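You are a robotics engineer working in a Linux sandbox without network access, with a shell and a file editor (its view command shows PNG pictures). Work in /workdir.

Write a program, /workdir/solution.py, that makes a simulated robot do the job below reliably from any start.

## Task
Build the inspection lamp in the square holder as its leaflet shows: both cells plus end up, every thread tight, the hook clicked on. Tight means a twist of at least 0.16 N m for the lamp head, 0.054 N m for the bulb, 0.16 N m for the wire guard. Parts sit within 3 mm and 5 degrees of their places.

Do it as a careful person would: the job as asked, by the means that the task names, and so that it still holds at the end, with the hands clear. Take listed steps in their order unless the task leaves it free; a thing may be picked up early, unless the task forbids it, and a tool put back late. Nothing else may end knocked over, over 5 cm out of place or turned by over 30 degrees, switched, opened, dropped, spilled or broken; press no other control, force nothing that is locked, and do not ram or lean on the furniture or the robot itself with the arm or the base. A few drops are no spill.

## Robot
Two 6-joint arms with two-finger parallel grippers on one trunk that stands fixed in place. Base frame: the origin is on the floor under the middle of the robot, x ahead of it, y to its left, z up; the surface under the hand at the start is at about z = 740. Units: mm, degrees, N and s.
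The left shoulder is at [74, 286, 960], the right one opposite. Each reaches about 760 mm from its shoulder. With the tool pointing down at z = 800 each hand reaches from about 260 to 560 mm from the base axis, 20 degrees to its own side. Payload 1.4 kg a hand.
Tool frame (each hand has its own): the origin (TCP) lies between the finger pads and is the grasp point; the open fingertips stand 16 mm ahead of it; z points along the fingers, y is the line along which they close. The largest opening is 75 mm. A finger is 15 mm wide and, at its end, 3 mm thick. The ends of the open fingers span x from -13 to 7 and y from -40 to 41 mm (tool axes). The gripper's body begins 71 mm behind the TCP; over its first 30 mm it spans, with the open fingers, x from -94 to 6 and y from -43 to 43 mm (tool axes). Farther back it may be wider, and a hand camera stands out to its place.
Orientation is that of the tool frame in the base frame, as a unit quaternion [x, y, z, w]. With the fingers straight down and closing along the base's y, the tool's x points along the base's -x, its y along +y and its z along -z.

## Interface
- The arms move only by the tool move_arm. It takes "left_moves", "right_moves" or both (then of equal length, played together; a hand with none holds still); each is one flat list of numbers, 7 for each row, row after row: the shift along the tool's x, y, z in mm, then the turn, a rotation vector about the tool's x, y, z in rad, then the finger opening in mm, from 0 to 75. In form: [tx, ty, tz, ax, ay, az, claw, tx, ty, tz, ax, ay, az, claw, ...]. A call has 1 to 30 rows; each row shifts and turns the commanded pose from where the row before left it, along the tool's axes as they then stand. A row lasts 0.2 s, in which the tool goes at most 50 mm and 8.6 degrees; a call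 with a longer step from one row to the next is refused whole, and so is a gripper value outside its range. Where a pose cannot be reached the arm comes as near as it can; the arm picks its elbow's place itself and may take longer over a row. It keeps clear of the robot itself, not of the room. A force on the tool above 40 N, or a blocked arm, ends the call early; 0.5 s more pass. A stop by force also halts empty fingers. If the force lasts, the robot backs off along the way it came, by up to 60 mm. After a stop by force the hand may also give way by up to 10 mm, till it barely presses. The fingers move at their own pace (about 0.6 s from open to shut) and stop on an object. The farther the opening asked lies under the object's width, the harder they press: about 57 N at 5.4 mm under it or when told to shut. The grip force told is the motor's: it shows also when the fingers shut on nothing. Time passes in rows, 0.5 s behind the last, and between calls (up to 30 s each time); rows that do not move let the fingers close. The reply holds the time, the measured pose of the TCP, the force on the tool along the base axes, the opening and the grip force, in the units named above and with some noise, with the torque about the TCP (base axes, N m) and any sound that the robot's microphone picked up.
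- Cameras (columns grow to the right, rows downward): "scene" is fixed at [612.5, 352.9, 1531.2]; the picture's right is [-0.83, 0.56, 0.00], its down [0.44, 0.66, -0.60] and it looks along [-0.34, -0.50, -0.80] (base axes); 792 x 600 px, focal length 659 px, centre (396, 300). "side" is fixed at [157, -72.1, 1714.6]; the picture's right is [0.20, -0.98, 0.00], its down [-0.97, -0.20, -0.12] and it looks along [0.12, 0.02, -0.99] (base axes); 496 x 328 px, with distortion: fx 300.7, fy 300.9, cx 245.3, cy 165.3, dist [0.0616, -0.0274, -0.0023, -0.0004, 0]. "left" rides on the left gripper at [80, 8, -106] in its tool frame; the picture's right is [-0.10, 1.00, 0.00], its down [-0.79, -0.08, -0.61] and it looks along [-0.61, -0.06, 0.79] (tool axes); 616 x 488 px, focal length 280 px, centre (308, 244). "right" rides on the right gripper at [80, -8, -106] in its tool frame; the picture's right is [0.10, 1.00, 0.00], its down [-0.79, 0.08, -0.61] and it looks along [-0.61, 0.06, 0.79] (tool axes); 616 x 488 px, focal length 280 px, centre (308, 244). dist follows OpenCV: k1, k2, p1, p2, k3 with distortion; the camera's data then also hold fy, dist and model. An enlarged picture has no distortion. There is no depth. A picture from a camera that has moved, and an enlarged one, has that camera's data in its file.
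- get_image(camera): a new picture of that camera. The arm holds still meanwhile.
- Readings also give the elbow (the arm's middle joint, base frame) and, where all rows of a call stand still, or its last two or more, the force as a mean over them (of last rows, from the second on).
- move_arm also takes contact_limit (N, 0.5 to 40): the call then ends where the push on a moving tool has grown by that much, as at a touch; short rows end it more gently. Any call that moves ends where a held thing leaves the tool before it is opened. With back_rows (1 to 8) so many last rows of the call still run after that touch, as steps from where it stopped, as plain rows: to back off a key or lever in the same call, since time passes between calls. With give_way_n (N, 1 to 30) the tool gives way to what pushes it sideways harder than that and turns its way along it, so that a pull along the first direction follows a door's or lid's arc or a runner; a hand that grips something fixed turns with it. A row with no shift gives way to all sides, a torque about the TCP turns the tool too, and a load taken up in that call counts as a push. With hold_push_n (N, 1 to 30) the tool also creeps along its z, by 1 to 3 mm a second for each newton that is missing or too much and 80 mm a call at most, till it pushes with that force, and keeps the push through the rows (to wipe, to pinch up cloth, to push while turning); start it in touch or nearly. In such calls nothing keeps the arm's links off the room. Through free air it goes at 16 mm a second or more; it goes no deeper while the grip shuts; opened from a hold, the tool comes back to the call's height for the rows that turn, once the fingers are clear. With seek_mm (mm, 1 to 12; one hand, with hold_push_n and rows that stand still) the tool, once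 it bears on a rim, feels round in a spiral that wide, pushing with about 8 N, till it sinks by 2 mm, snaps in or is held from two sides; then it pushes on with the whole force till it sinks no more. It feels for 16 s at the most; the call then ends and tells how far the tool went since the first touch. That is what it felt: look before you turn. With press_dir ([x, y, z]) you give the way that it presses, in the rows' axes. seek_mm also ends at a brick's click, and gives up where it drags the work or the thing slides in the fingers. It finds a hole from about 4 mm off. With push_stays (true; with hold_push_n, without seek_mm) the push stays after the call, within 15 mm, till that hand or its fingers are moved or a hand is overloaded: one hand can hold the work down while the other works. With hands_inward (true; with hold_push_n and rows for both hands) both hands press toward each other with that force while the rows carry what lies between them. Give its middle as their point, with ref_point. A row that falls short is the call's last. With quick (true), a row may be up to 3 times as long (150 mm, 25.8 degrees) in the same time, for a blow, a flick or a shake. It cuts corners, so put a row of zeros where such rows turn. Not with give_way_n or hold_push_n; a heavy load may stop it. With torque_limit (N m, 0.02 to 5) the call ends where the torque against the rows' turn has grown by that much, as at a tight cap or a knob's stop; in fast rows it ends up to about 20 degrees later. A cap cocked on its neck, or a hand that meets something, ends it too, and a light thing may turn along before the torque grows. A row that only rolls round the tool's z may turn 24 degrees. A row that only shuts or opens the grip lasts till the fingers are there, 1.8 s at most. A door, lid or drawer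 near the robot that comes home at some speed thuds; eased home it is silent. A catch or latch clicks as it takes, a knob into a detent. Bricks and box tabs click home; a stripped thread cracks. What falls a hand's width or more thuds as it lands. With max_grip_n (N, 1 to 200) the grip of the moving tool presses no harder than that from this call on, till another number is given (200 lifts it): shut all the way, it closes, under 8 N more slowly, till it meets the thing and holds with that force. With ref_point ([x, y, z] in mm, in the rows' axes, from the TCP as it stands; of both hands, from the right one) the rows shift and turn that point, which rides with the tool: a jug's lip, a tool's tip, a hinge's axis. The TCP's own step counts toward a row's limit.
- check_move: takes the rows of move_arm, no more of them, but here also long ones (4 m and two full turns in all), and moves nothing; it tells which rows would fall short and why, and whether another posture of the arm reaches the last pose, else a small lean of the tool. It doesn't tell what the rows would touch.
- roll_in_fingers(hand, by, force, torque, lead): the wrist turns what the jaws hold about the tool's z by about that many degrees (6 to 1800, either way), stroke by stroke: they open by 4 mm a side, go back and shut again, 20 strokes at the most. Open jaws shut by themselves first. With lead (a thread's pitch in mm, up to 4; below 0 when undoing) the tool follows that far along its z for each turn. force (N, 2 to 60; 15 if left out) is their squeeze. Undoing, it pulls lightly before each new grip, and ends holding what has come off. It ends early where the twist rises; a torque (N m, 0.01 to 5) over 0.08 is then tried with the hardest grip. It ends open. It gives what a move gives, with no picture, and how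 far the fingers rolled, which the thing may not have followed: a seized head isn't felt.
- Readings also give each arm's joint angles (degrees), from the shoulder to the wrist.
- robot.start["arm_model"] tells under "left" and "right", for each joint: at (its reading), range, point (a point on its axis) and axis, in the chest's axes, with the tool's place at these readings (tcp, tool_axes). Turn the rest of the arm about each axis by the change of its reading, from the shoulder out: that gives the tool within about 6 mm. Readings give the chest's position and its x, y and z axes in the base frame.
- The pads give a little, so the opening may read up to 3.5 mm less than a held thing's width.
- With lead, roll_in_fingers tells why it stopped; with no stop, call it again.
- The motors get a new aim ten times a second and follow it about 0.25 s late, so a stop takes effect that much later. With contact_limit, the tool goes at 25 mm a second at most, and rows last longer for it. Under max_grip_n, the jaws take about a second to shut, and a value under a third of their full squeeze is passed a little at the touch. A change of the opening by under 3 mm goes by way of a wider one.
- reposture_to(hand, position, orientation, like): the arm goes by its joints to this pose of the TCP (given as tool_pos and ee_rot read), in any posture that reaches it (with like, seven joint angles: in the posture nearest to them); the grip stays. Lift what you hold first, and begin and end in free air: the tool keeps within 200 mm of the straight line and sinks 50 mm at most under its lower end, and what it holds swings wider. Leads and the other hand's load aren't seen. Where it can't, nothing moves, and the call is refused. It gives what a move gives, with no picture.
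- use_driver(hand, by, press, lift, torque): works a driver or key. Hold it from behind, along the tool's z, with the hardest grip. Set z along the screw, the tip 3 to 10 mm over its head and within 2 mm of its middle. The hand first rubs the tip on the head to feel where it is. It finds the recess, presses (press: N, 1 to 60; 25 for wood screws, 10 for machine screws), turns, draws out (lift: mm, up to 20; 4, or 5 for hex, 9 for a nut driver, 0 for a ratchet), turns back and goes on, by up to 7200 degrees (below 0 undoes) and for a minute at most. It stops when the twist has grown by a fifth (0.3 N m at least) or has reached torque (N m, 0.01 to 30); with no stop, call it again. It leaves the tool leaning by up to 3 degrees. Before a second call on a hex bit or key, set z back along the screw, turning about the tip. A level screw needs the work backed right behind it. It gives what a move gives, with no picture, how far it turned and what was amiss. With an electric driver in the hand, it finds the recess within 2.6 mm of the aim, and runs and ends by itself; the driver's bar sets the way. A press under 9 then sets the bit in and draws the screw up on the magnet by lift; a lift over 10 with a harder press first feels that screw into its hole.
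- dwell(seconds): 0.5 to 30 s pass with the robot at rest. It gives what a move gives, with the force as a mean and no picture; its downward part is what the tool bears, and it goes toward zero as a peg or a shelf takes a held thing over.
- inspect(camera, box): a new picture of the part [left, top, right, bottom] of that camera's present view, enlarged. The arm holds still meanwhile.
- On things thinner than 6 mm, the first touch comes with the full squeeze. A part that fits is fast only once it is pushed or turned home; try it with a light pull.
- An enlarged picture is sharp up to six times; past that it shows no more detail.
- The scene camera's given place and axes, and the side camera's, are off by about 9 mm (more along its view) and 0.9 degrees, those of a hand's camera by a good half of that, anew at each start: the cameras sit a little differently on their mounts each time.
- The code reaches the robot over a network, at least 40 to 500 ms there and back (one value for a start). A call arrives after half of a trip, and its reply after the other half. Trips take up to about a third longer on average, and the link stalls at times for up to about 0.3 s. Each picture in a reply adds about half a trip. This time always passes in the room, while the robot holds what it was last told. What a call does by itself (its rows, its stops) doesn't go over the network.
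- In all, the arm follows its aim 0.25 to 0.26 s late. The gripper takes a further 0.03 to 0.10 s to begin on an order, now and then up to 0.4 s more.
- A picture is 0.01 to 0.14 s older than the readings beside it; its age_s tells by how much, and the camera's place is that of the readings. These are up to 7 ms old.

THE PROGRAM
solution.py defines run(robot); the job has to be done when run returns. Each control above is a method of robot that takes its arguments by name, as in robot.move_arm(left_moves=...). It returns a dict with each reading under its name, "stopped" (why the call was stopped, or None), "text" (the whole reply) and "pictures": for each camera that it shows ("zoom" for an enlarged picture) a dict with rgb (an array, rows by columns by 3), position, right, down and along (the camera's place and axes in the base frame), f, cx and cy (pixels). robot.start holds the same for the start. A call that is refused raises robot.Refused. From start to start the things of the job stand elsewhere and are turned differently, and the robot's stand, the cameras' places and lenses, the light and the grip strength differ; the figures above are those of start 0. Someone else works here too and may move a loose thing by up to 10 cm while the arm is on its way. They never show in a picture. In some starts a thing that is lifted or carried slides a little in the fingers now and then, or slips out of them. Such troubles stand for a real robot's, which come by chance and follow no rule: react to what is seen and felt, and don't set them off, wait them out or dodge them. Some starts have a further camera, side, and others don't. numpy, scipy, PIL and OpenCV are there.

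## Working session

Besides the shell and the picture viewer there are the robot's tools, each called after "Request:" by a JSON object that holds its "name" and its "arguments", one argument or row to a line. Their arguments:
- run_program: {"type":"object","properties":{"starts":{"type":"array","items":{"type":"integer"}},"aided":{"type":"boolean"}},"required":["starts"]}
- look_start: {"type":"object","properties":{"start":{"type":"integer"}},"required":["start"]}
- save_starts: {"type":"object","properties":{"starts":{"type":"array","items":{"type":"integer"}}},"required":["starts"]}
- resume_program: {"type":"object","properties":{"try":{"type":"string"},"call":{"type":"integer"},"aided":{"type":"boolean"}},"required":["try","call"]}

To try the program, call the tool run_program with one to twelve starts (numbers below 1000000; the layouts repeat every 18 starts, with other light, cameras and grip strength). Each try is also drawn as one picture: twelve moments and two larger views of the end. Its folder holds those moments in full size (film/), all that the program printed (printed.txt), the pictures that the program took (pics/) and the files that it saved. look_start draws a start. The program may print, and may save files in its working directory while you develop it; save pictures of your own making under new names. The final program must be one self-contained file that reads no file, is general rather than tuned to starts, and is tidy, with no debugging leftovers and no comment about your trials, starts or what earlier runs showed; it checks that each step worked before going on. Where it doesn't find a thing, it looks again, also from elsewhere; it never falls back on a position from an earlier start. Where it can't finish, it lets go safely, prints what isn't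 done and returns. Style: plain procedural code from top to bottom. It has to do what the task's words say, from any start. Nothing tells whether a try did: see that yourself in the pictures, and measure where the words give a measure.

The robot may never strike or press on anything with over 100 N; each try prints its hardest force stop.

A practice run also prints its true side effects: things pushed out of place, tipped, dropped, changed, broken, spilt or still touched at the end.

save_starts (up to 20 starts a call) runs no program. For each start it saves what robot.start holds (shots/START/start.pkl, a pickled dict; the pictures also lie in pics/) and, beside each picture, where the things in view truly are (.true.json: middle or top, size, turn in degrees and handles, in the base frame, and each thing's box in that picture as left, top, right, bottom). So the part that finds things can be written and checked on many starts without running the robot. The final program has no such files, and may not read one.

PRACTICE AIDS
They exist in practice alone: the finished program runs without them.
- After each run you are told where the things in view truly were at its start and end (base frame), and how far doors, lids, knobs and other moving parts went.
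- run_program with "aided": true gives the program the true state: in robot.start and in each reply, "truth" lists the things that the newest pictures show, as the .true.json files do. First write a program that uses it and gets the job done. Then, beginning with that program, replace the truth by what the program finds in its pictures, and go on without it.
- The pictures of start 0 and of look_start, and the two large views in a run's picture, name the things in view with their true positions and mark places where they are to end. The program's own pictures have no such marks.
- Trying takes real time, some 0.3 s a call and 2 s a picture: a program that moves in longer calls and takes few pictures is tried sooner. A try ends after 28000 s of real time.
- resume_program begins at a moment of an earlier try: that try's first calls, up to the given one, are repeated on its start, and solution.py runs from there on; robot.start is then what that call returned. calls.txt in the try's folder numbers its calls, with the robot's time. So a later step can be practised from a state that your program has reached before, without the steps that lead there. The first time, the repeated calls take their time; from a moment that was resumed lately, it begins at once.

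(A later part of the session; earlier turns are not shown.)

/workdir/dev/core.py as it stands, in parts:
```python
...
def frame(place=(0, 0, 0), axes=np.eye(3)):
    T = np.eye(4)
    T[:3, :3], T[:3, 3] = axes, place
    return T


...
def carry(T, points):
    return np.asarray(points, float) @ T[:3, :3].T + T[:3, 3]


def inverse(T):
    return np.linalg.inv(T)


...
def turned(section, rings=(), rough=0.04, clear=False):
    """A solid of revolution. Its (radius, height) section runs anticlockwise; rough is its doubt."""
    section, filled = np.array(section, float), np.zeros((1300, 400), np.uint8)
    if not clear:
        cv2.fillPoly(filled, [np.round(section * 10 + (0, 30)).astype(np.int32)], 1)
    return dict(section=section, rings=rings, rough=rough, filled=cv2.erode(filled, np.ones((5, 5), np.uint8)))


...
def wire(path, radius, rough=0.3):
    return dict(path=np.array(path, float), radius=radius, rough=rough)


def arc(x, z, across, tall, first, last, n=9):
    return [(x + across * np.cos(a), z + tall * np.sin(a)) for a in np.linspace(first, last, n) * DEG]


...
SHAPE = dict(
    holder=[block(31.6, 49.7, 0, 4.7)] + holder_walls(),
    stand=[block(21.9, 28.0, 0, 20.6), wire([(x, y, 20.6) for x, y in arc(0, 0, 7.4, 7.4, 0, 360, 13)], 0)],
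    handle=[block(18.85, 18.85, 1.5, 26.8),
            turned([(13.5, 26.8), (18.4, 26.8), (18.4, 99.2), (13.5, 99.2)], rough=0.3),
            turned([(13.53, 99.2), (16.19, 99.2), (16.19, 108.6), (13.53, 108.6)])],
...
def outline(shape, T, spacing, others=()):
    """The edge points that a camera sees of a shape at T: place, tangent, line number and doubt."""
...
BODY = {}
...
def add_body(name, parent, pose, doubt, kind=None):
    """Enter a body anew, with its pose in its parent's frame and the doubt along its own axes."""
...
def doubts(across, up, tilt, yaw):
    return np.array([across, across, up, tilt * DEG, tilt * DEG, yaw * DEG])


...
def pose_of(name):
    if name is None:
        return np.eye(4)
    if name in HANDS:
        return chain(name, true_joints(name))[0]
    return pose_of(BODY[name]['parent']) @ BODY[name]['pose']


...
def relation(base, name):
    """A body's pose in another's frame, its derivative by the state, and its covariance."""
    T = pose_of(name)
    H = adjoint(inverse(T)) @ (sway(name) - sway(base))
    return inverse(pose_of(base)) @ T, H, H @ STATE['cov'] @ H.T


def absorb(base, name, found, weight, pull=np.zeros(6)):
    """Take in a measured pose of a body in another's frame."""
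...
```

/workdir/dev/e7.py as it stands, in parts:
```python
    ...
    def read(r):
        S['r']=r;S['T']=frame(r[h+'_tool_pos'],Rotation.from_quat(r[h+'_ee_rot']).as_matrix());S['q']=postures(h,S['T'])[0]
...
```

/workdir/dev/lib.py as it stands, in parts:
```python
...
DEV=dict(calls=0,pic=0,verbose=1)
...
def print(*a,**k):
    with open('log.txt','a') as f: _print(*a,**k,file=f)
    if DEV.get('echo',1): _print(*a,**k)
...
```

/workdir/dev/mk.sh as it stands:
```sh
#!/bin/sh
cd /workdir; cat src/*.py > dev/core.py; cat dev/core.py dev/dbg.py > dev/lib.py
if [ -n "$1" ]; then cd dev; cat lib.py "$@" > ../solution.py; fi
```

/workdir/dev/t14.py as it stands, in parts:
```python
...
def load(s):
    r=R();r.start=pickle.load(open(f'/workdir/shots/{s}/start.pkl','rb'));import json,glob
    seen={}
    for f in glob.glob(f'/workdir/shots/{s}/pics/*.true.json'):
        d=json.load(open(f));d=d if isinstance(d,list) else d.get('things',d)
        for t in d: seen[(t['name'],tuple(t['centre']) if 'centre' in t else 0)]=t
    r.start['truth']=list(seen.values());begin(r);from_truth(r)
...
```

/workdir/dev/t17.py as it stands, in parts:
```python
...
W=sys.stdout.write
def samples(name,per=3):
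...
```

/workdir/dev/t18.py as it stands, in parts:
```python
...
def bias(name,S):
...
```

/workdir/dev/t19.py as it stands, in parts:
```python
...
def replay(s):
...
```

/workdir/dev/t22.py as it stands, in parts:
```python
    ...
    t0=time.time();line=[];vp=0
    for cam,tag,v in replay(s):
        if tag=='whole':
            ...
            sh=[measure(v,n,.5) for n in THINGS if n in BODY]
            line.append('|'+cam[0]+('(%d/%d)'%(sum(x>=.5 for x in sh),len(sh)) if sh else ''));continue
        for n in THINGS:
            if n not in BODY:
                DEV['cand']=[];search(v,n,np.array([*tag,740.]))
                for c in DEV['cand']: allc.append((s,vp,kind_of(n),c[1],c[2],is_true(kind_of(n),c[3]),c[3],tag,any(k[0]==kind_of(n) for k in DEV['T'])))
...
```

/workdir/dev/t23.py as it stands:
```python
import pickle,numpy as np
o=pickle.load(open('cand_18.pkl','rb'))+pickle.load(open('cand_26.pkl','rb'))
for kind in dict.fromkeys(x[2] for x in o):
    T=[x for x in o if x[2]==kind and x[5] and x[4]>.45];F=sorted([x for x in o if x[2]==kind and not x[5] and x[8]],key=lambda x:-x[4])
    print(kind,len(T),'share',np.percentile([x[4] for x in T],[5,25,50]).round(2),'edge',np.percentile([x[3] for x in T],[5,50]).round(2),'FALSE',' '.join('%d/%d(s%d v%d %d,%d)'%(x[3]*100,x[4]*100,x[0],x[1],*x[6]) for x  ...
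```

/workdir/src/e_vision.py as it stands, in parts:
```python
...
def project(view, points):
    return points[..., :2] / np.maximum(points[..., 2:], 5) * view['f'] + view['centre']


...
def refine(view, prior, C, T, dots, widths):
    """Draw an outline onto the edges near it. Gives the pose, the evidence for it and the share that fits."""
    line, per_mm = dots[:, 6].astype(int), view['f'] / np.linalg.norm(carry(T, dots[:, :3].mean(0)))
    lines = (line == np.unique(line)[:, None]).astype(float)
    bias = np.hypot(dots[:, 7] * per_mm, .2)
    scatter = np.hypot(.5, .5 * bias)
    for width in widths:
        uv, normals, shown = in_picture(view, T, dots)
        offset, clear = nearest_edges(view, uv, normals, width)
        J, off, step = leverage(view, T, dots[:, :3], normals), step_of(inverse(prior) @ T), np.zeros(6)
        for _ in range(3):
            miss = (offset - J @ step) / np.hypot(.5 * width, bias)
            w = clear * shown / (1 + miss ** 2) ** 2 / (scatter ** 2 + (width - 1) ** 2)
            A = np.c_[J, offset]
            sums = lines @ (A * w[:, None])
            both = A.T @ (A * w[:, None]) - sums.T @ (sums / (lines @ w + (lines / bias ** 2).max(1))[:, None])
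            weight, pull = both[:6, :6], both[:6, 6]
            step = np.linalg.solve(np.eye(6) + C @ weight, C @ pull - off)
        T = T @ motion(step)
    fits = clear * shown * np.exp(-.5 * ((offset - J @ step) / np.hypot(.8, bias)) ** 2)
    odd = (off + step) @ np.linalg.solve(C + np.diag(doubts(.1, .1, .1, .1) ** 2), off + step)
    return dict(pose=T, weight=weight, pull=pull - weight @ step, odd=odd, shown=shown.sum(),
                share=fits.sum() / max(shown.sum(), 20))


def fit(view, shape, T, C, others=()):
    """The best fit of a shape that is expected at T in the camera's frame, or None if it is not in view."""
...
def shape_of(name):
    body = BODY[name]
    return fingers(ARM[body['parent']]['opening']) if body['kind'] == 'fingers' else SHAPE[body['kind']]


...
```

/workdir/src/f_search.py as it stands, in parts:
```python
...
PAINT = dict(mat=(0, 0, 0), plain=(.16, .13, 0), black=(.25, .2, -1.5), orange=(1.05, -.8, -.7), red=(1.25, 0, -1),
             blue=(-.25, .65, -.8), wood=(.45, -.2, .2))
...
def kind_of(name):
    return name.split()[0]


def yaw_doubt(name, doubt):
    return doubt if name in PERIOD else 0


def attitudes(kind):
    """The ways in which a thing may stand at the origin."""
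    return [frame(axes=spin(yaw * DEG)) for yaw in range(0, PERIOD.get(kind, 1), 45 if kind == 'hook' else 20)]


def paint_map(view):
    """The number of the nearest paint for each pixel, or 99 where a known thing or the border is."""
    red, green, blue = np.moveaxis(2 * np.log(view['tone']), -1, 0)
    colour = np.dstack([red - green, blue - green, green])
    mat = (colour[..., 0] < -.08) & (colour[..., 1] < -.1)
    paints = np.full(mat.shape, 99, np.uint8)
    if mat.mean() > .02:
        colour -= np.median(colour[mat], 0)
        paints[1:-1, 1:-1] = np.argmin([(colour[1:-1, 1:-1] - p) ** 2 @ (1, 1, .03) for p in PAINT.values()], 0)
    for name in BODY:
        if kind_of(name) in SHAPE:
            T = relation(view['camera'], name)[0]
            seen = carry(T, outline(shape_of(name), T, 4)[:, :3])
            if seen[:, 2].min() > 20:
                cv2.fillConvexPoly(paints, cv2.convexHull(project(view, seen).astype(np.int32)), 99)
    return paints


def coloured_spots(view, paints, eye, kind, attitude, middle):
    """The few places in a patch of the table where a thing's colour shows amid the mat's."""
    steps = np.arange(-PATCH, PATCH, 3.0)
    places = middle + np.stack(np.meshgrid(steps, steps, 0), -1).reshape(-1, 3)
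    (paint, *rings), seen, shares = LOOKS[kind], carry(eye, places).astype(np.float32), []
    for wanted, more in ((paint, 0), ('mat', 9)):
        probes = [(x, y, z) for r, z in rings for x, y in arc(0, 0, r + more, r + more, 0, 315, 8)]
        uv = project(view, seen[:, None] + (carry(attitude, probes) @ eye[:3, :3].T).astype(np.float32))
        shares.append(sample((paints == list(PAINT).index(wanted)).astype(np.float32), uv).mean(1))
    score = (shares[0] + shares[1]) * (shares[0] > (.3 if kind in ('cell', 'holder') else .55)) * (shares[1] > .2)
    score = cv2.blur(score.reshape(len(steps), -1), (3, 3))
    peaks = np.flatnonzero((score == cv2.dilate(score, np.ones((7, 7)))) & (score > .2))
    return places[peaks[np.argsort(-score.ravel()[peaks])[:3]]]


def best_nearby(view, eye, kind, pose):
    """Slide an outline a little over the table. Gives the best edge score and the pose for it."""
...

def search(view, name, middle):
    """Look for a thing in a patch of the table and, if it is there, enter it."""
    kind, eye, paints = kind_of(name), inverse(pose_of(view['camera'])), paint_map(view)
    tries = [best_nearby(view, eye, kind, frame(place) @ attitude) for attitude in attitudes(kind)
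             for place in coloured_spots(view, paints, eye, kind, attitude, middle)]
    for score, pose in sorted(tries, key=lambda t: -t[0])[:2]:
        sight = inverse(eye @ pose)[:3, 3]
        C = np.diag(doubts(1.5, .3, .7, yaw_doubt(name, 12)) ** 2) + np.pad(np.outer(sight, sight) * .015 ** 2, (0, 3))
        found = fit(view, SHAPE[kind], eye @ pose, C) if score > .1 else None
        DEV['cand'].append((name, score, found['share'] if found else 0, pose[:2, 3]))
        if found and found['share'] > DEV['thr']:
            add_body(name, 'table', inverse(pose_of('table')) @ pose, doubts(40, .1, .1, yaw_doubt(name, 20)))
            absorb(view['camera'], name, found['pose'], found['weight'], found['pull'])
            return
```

```bash
cd /workdir; python3 - <<'E'
p='/workdir/src/f_search.py';s=open(p).read()
i=s.index('def search(')
s=s[:i]+'''def search(scans, name):
    """Look for a thing in the pictures of some patches of the table and, if it is there, enter it."""
    kind, eye, tries, fits = kind_of(name), inverse(pose_of(scans[0][0]['camera'])), [], []
    for view, middle in scans:
        paints = paint_map(view)
        tries += [(*best_nearby(view, eye, kind, frame(place) @ attitude), view) for attitude in attitudes(kind)
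                  for place in coloured_spots(view, paints, eye, kind, attitude, middle)]
    for score, pose, view in sorted(tries, key=lambda t: -t[0])[:3]:
        sight = inverse(eye @ pose)[:3, 3]
        C = np.diag(doubts(1.5, .3, .7, yaw_doubt(name, 12)) ** 2) + np.pad(np.outer(sight, sight) * .015 ** 2, (0, 3))
        found = fit(view, SHAPE[kind], eye @ pose, C) if score > .12 else None
        DEV['cand'].append((name, score, found['share'] if found else 0, pose[:2, 3],found and found['shown']))
        if found and found['shown'] > .9 and found['share'] > (.55 if kind == 'globe' else .62):
            add_body(name, 'table', inverse(pose_of('table')) @ pose, doubts(40, .1, .1, yaw_doubt(name, 20)))
            absorb(view['camera'], name, found['pose'], found['weight'], found['pull'])
            return
'''
s=s.replace("kind, eye, tries, fits = kind_of(name), inverse(pose_of(scans[0][0]['camera'])), [], []","kind, eye, tries = kind_of(name), inverse(pose_of(scans[0][0]['camera'])), []")
a=s.index('def paint_map');b=s.index('def coloured_spots')
s=s[:a]+'''def paint_map(view):
    """The number of the nearest paint for each pixel, or 99 at the border and where a known thing is."""
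    if 'paints' not in view:
        red, green, blue = np.moveaxis(2 * np.log(view['tone'][1:-1, 1:-1]), -1, 0)
        colour = np.dstack([red - green, blue - green, green])
        mat = (colour[..., 0] < -.08) & (colour[..., 1] < -.1)
        colour -= np.median(colour[mat], 0) if mat.any() else 0
        paints = np.argmin([(colour - paint) ** 2 @ (1, 1, .03) for paint in PAINT.values()], 0)
        view.update(paints=np.pad(paints.astype(np.uint8), 1, constant_values=99), known=set())
    for name in things() - view['known']:
        T = relation(view['camera'], name)[0]
        seen = carry(T, outline(shape_of(name), T, 4)[:, :3])
        if seen[:, 2].min() > 20:
            cv2.fillConvexPoly(view['paints'], cv2.convexHull(project(view, seen).astype(np.int32)), 99)
        view['known'].add(name)
    return view['paints']


'''+s[b:]
s=s.replace('''def yaw_doubt''','''def things():
    return {name for name in BODY if kind_of(name) in SHAPE}


def yaw_doubt''')
open(p,'w').write(s)
p='/workdir/src/e_vision.py';s=open(p).read()
s=s.replace("shown=shown.sum(),","shown=shown.mean(),");open(p,'w').write(s)
p='/workdir/dev/t22.py';s=open(p).read()
s=s.replace("for cam,tag,v in replay(s):","for cam,v,scans in groups(s):\n        tag='whole'").replace("if sh else ''));continue","if sh else ''))").replace("search(v,n,np.array([*tag,740.]))","search(scans,n)")
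s=s.replace("allc=[]","""allc=[]
def groups(s):
    st,rec=pickle.load(open(f'/workdir/runs/018_start{s}/rec.pkl','rb'));tags=[e[2] for e in rec if e[0]=='pic' and e[2]!='fingers']+['whole'];del st,rec
    for i,(cam,tag,v) in enumerate(replay(s)):
        if tag=='whole': w=v;sc=[]
        else: sc.append((v,np.array([*tag,740.])))
        if tags[i+1]=='whole': yield cam,w,sc""")
open(p,'w').write(s)
E
cd dev; ./mk.sh; export OMP_NUM_THREADS=1 OPENBLAS_NUM_THREADS=1; (python3 t22.py each 18 20 21 22 24 25 & python3 t22.py each 26 27 29 30 32 33; wait) | sed 's/MISSING.*//' | cut -c1-230; python3 t23.py | cut -c1-170
```

```text
26 29s |s hol han hea sta gua cel cel hoo ref |l hol hea sta gua cel hoo ref |l hol han hea gua cel glo |r cel cel hoo glo bul |r hea sta gua cel glo bul 
27 26s |s cel hoo |l hol hea sta gua cel cel hoo glo bul ref |l hoo glo |r hol han hea sta gua cel glo bul ref |r hol hoo glo 
29 29s |s hol han hea sta cel cel hoo glo bul ref |l hea gua cel cel hoo glo bul ref |l glo bul ref |r hol han hea gua cel hoo bul ref |r cel bul ref 
30 33s |s han hea sta gua cel cel hoo bul ref |l hol han sta gua cel cel hoo bul ref |l hol hea gua hoo ref |r han hea sta gua cel hoo glo bul ref |r hea gua hoo glo ref 
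32 29s |s hol han sta gua cel cel bul ref |l hol hea sta gua cel cel hoo bul ref |l han hea gua cel ref |r hol hea sta gua cel cel bul ref |r han hea gua cel 
33 31s |s han sta gua cel cel hoo bul ref |l hol hea sta gua cel cel hoo glo bul |l hol gua cel cel hoo |r hea sta gua cel hoo glo bul ref |r hol han gua cel cel hoo glo 
18 31s |s hol han hea sta gua cel cel hoo glo ref |l hol han hea cel bul!!75 ref |l gua bul ref |r hol han hea gua bul!!63 ref |r han gua 
20 28s |s hea sta cel |l cel hoo bul ref |l han gua ref |r hol sta gua cel hoo glo bul ref |r han gua ref 
21 31s |s hol han hea sta gua cel cel hoo bul ref |l hol hea sta gua cel cel hoo bul |l hol hea gua cel bul |r hol hea sta gua cel hoo glo bul ref |r han hea gua cel bul ref 
22 31s |s hea |l han hea sta cel cel hoo ref |l han hea sta cel hoo bul |r han hea sta gua cel cel hoo bul ref |r hol han hea cel hoo glo bul 
24 28s |s han sta gua cel hoo bul |l hea gua cel glo bul ref |l hol cel glo bul |r hol han hea sta gua hoo glo bul ref |r cel glo bul 
25 29s |s hol han hea sta gua cel cel hoo glo bul ref |l han hea gua cel glo bul |l han hea ref |r hol han gua cel glo bul ref |r han hea glo ref 
holder 39 share [0.47 0.68 0.8 ] edge [0.14 0.26] FALSE 17/42(s26 v4 539,136) 12/37(s32 v5 558,-116) 12/36(s33 v4 620,-193) 13/36(s30 v5 551,-175)
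handle 48 share [0.55 0.64 0.76] edge [0.18 0.31] FALSE 35/68(s24 v1 352,12)
head 40 share [0.77 0.81 0.84] edge [0.27 0.38] FALSE 36/91(s22 v1 474,224) 12/19(s27 v1 412,114) 6/0(s20 v2 579,323) 5/0(s20 v2 570,318)
stand 40 share [0.86 0.9  0.95] edge [0.15 0.41] FALSE 16/56(s33 v3 619,-284) 12/48(s33 v3 620,-287) 17/43(s29 v2 534,-363) 14/42(s24 v3 584,-367)
guard 49 share [0.54 0.69 0.73] edge [0.16 0.24] FALSE 10/0(s20 v1 205,52) 6/0(s20 v1 603,294) 6/0(s20 v1 345,-151) 8/0(s22 v1 320,168)
cell 74 share [0.67 0.78 0.86] edge [0.19 0.45] FALSE 23/77(s26 v4 605,366) 28/68(s26 v4 407,202)
hook 43 share [0.64 0.81 0.9 ] edge [0.19 0.37] FALSE 16/46(s32 v1 355,354) 15/45(s32 v1 355,354) 15/39(s25 v2 299,256) 15/39(s22 v1 445,327)
globe 37 share [0.48 0.56 0.64] edge [0.14 0.2 ] FALSE 24/54(s32 v5 650,-123) 24/53(s32 v4 649,-109) 24/51(s32 v4 650,-109) 13/50(s22 v2 353,-224)
bulb 41 share [0.73 0.86 0.89] edge [0.28 0.47] FALSE 44/75(s18 v2 285,194) 34/63(s18 v4 251,-36) 22/52(s26 v1 402,260) 21/49(s25 v5 514,-51)
reflector 44 share [0.62 0.68 0.72] edge [0.3  0.42] FALSE 15/39(s18 v5 665,-234) 15/38(s33 v5 668,129) 13/37(s24 v3 517,-320) 14/37(s27 v3 643,-96)
```

```bash
cd /workdir; for f in runs/01[67]_*/log.txt; do python3 - "$f" <<'E'
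import sys,re
L=open(sys.argv[1]).read().split('\n');out=[];prev=None;j=False
for l in L:
    m=re.search(r'joint \w+ (guard|head|bulb|hook|handle) \[.*?\] at \[(.*?)\] tilt \[(.*?)\]',l)
    if 'jiggle' in l: j=True
    if m:
        v=[float(x) for x in m[2].split()];t=[float(x) for x in m[3].split()];h=lambda v:(v[0]**2+v[1]**2)**.5
        if j and prev: out.append('%s %.1f>%.1f,z%.1f,t%.0f'%(m[1][:2],h(prev),h(v),v[2],h(t)))
        prev=v;j=False
    elif 'joint' in l: j=False;prev=None
if out: print(sys.argv[1][5:16],' | '.join(out)[:520])
E
done; grep -A14 "joint .* hook" runs/017_start5/log.txt | grep -E "push|heard" | cut -c1-120 | head -8
cd dev; cat > t24.py <<'E'
from t18 import *
def hook(r,h,rr,zc): return [turned([(0,0),(r-.8,0),(r,.8),(r,h-.8),(r-.8,h),(0,h)]),wire([(0,0,17.4),(0,0,24.6)]+[(x,0,z) for x,z in arc(0,zc,rr,rr,-50,190)],2.06)]
S=samples('hook',4)
for p in [(11.81,17.36,11.96,40.8),(11.81,16.4,11.96,39.8),(11.7,17.36,11.96,40.8)]:
    SHAPE['hook']=hook(*p);W(f'{p} {bias("hook",S)}\n')
E
python3 t24.py; grep -h "joint .* hook" ../runs/017_start[15]/log.txt | cut -c1-150 | tail -12; grep -h "hook\[" ../runs/017_start[15]/log.txt | tail -1 | grep -o "guard[^h]*\|hook.*"
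```

```text
016_start10 ha 1.1>2.1,z5.4,t1 | he 0.5>0.5,z105.9,t0
016_start11 ha 0.7>1.1,z5.6,t0 | he 1.2>1.2,z104.7,t0
016_start13 ha 0.3>1.4,z5.3,t0 | he 0.3>3.5,z108.5,t1 | he 1.4>0.1,z105.5,t0
016_start16 ha 0.5>1.3,z5.4,t0 | he 0.4>0.2,z106.0,t0
016_start4/ ha 0.2>1.8,z5.1,t0 | he 0.9>0.8,z104.9,t0
016_start7/ ha 0.3>1.9,z5.2,t0
017_start1/ ha 1.0>1.3,z5.4,t0 | he 0.6>4.2,z107.9,t0 | he 0.5>0.8,z105.2,t0 | bu 1.0>1.1,z30.9,t1 | gu 0.8>1.2,z27.1,t0 | ho 1.3>0.5,z80.6,t1
017_start10 ha 0.6>2.0,z5.4,t0 | he 0.7>0.1,z105.6,t0 | bu 0.5>1.0,z31.0,t2
017_start13 ha 1.4>4.4,z21.5,t1 | ha 0.7>12.3,z22.0,t1 | ha 0.5>7.5,z28.5,t1 | ha 1.4>5.4,z29.2,t1 | ha 0.5>5.5,z29.1,t1 | ha 0.7>6.0,z29.3,t1
017_start2/ ha 1.4>1.3,z5.4,t0
017_start3/ ha 1.2>0.6,z5.3,t0 | he 0.7>0.3,z105.5,t0 | bu 0.9>0.1,z31.3,t1 | gu 0.8>1.8,z32.0,t1 | gu 1.1>1.4,z33.2,t2 | gu 1.0>1.6,z35.5,t4 | gu 0.9>2.9,z35.6,t4 | gu 1.0>3.8,z34.4,t3 | gu 0.5>2.8,z35.6,t4
017_start4/ ha 0.1>0.5,z5.3,t0 | he 1.1>4.5,z108.4,t0 | he 1.3>0.6,z105.0,t0 | bu 0.8>1.1,z26.4,t1 | gu 0.9>1.4,z21.5,t0 | ho 0.8>1.9,z75.7,t0
017_start5/ ha 1.1>1.1,z5.7,t0 | he 1.0>0.5,z105.6,t0 | bu 0.1>0.3,z30.9,t0 | gu 2.9>5.3,z32.8,t1 | gu 1.9>5.5,z33.0,t2 | gu 1.5>4.8,z33.5,t2 | gu 1.8>5.4,z32.7,t1 | gu 1.4>4.5,z33.5,t1 | gu 1.1>4.9,z32.9,t1 | gu 4.9>0.0,z21.9,t0 | ho 1.0>0.4,z80.4,t1
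017_start7/ ha 0.1>1.7,z5.0,t0 | he 1.3>0.5,z106.1,t0 | bu 0.5>1.2,z30.9,t1 | gu 0.7>1.0,z27.0,t1
[544] push at [ 0.76  0.61 80.39] tilt [-1.  -0.6] sd [0.87 [-0.1 -0.1  1.3]
[545]   text: heard: snap
[545] push at [ 0.05  0.73 79.34] tilt [-1.2 -0.7] sd [1.04 [-3.2  2.8  1.9]
[546] push at [ 0.95  1.47 79.34] tilt [-1.5 -1. ] sd [1.09 [0.2 0.  5.1]
[547] push at [ 3.05  3.61 79.4 ] tilt [-2.3 -1.5] sd [1.16 [ 0.2 -0.5  5.4]
[548] push at [ 4.49  5.35 79.55] tilt [-2.7 -1.9] sd [1.2  [ 0.8 -2.2  8.1]
[549] push at [ 6.47  6.55 79.41] tilt [-3.3 -2.4] sd [1.23 [-0.7 -0.5  7.8]
[550] push at [ 8.68  8.33 79.44] tilt [-3.8 -2.8] sd [1.25 [0.8 0.3 7.3]
(11.81, 17.36, 11.96, 40.8) share 0.889 bias [ 0.24  0.04 -0.74 -1.24 -0.12  0.09] sd [0.39 0.01 0.25 0.08 0.02 0.15]
(11.81, 16.4, 11.96, 39.8) share 0.806 bias [-1.76 -0.02  0.71  0.22 -1.33  0.14] sd [0.41 0.14 0.09 0.08 0.7  0.15]
(11.7, 17.36, 11.96, 40.8) share 0.890 bias [-0.23  0.02 -0.53 -1.03 -0.26  0.09] sd [0.39 0.04 0.24 0.07 0.09 0.18]
[487] joint right hook [0.88 0.71] at [ -0.66  -0.86 107.69] tilt [0.8 0.1] sd [0.35 0.06 0.24] | hook[465.0, -62.0] z976.0 t0 y8.0
[489] joint right hook [0.88 0.71] at [ 0.79  1.02 89.71] tilt [0.3 0. ] sd [0.28 0.05 0.19] | hook[464.0, -59.0] z958.0 t1 y9.0
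[491] joint right hook [0.85 0.76] at [ 0.5   0.02 80.59] tilt [-1.3  0.3] sd [0.35 0.05 0.21] | hook[465.0, -60.0] z949.0 t1 y9.0
[502] joint right hook [0.49 0.4 ] at [18.4  -1.94 77.93] tilt [-7.1  1.2] sd [0.31 0.08 0.17] | hook[483.0, -50.0] z947.0 t4 y9.0
[506] joint right hook [0.94 0.73] at [ 0.03  0.02 79.59] tilt [0.  0.1] sd [0.22 0.05 0.19] | hook[465.0, -60.0] z948.0 t0 y9.0
[507] joint scene hook [0.9  0.76] at [-0.05  0.03 79.63] tilt [0.  0.1] sd [0.04 0.04 0.06] | hook[465.0, -60.0] z948.0 t0 y9.0
[539] joint left hook [0.91 0.61] at [  3.9   -4.05 106.29] tilt [-0. -0.] sd [0.3  0.19 0.24] | hook[412.0, -15.0] z974.0 t0 y-176.0
[541] joint left hook [0.91 0.63] at [ 0.64  0.77 90.77] tilt [0. 0.] sd [0.24 0.15 0.19] | hook[416.0, -10.0] z959.0 t0 y-175.0
[543] joint left hook [0.9  0.73] at [ 0.24  0.35 80.41] tilt [-0.5 -0.3] sd [0.3  0.2  0.23] | hook[416.0, -10.0] z949.0 t0 y-176.0
[554] joint left hook [0.4  0.35] at [15.67 13.51 79.29] tilt [-6.  -4.3] sd [1.3  1.36 1.55] | hook[433.0, -25.0] z947.0 t6 y-175.0
[558] joint left hook [0.86 0.74] at [-0.08  0.03 79.72] tilt [-0.1 -0.1] sd [0.19 0.13 0.2 ] | hook[414.0, -9.0] z948.0 t0 y-175.0
[559] joint scene hook [0.84 0.84] at [-0.2  -0.03 79.84] tilt [-0.1 -0. ] sd [0.12 0.05 0.09] | hook[414.0, -9.0] z948.0 t0 y-175.0
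guard[415.0, -9.0] z867.0 t0 y-79.0 
hook[414.0, -9.0] z948.0 t0 y-175.0
```

```bash
cd /workdir/dev; cat > t25.py <<'E'
from lib import *
import re
W=sys.stdout.write
for run in ('017_start1','017_start5','017_start7'):
    L=open(f'/workdir/runs/{run}/log.txt').read().split('\n');out=[];stop=''
    for l in L:
        if 'STROKE' in l: stop+='S' if 'STOP' in l else '-'
        m=re.match(r'\[(\d+)\]    after',l)
        if m:
            d=pickle.load(open(f'/workdir/runs/{run}/s{int(m[1]):04d}.pkl','rb'));A=d['ARM'][d['camera']]
            e=(A['read']-A['aim'])[:3,3];out.append('%s(%.1f,%.1f)'%(stop,np.hypot(*e[:2]),e[2]));stop=''
    W(run+' '+' '.join(out)+'\n')
E
python3 t25.py; grep -B1 -A1 "STOP" ../runs/017_start1/log.txt | cut -c1-230 | head -8
```

```text
017_start1 -(1.3,4.1) -(2.3,2.7) -(2.7,4.2) -(3.1,6.4) -(3.4,4.3) -(3.5,5.2) -(1.6,4.8) -(1.5,4.6) -(2.0,4.8) S(1.1,-0.3) -(2.3,1.8) -(2.4,1.6) --(2.0,0.7) --(2.3,1.9) -(1.2,0.9) -(1.7,4.4) -(1.6,6.0) -(2.7,2.9) -(2.1,3.3) -(1.6,4.9) -(1.8,3.0) -(2.7,5.5) -(2.2,6.0) S(0.1,0.0) -(0.3,4.1) -(0.8,2.1) --(1.1,3.0) --(2.1,4.6) -(2.4,3.6) -(2.8,6.8) -(2.6,7.6) -(3.8,6.0) -(4.6,4.4) -(3.7,5.6) -(3.8,4.4) -(4.2,5.3) -(3.8,5.0) S(0.4,0.0) -(4.6,6.1) S(1.8,1.2) --(0.9,1.6) --(0.6,0.9) --(1.7,2.8) --(1.8,3.3) --(2.8,3.4)
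017_start5 -(2.3,5.5) -(3.7,5.4) -(4.2,6.1) -(4.1,4.6) -(3.1,7.3) -(4.2,6.5) -(4.6,6.7) -(5.3,7.4) -(4.5,6.5) S(0.5,0.0) S(0.6,0.1) -(0.8,1.7) --(1.1,0.7) --(1.9,3.7) -(1.4,0.6) -(3.7,2.9) -(2.6,3.1) -(3.1,2.9) -(3.0,4.2) -(3.3,5.0) -(4.2,4.0) -(3.4,3.1) -(3.8,4.0) S(0.4,-0.1) -(0.6,1.3) -(1.7,1.2) --(1.2,0.8) --(2.4,4.1) -(10.2,-7.4) -(12.9,-12.5) -(12.7,-12.0) -(13.3,-11.8) -(10.9,-11.3) -(14.0,-12.1) -(14.4,-14.1) -(12.1,-10.5) -(11.7,-11.9) -(13.4,-9.7) -(15.2,-11.6) S(0.3,0.2) --(1.8,1.9) --(0.9,1.8) --(1.1,2.7) --(2.4,2.9) --(0.6,5.0)
017_start7 -(1.9,4.3) -(3.0,6.1) -(3.0,5.4) -(2.1,5.8) -(2.0,4.4) -(2.6,5.1) -(3.1,5.2) -(2.8,6.4) -(2.2,5.8) S(1.5,-0.3) S(0.3,0.1) -(3.9,3.2) --(1.9,2.4) --(2.2,3.0) --(4.2,3.5) --(2.5,2.0) --(2.8,1.6) -(1.8,1.6) -(2.4,2.8) -(1.6,4.3) -(2.8,3.4) -(3.5,2.9) -(3.8,4.0) -(2.2,3.2) -(2.1,2.6) -(2.7,3.5) S(0.2,0.1) S(0.6,0.5) --(1.2,1.6) --(1.6,1.7) -(2.0,5.8) -(2.8,5.3) -(5.0,7.0) -(3.8,6.2) -(3.4,4.2) -(4.0,5.0) -(3.0,4.8) -(3.7,6.0) -(3.4,4.8) S(0.1,0.0) -(5.0,4.4) -(0.6,1.9) --(0.8,2.4) --(1.9,4.1)
[163]   text: stopped in row 9 (left hand): the torque grew by the amount asked; the commanded pose is now the measured one
[163] STROKE (8, 8) Mz -0.22 head -30 F [-0.5, 0.9, 0.4] w 51.3 10.6 STOP
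[165]    see left head 0.81 moved [ 1.5  0.   0.2 -0.5  0.3 -0.1]
--
[278]   text: stopped in row 10 (right hand): the torque grew by the amount asked; the commanded pose is now the measured one
[278] STROKE (8, 4) Mz -0.12 head 34 F [0.5, -1.2, -1.1] w 23.7 6.3 STOP
[280]    see right bulb 0.66 moved [-2.2  1.3  2.2  0.   0.4 -0.2]
--
```

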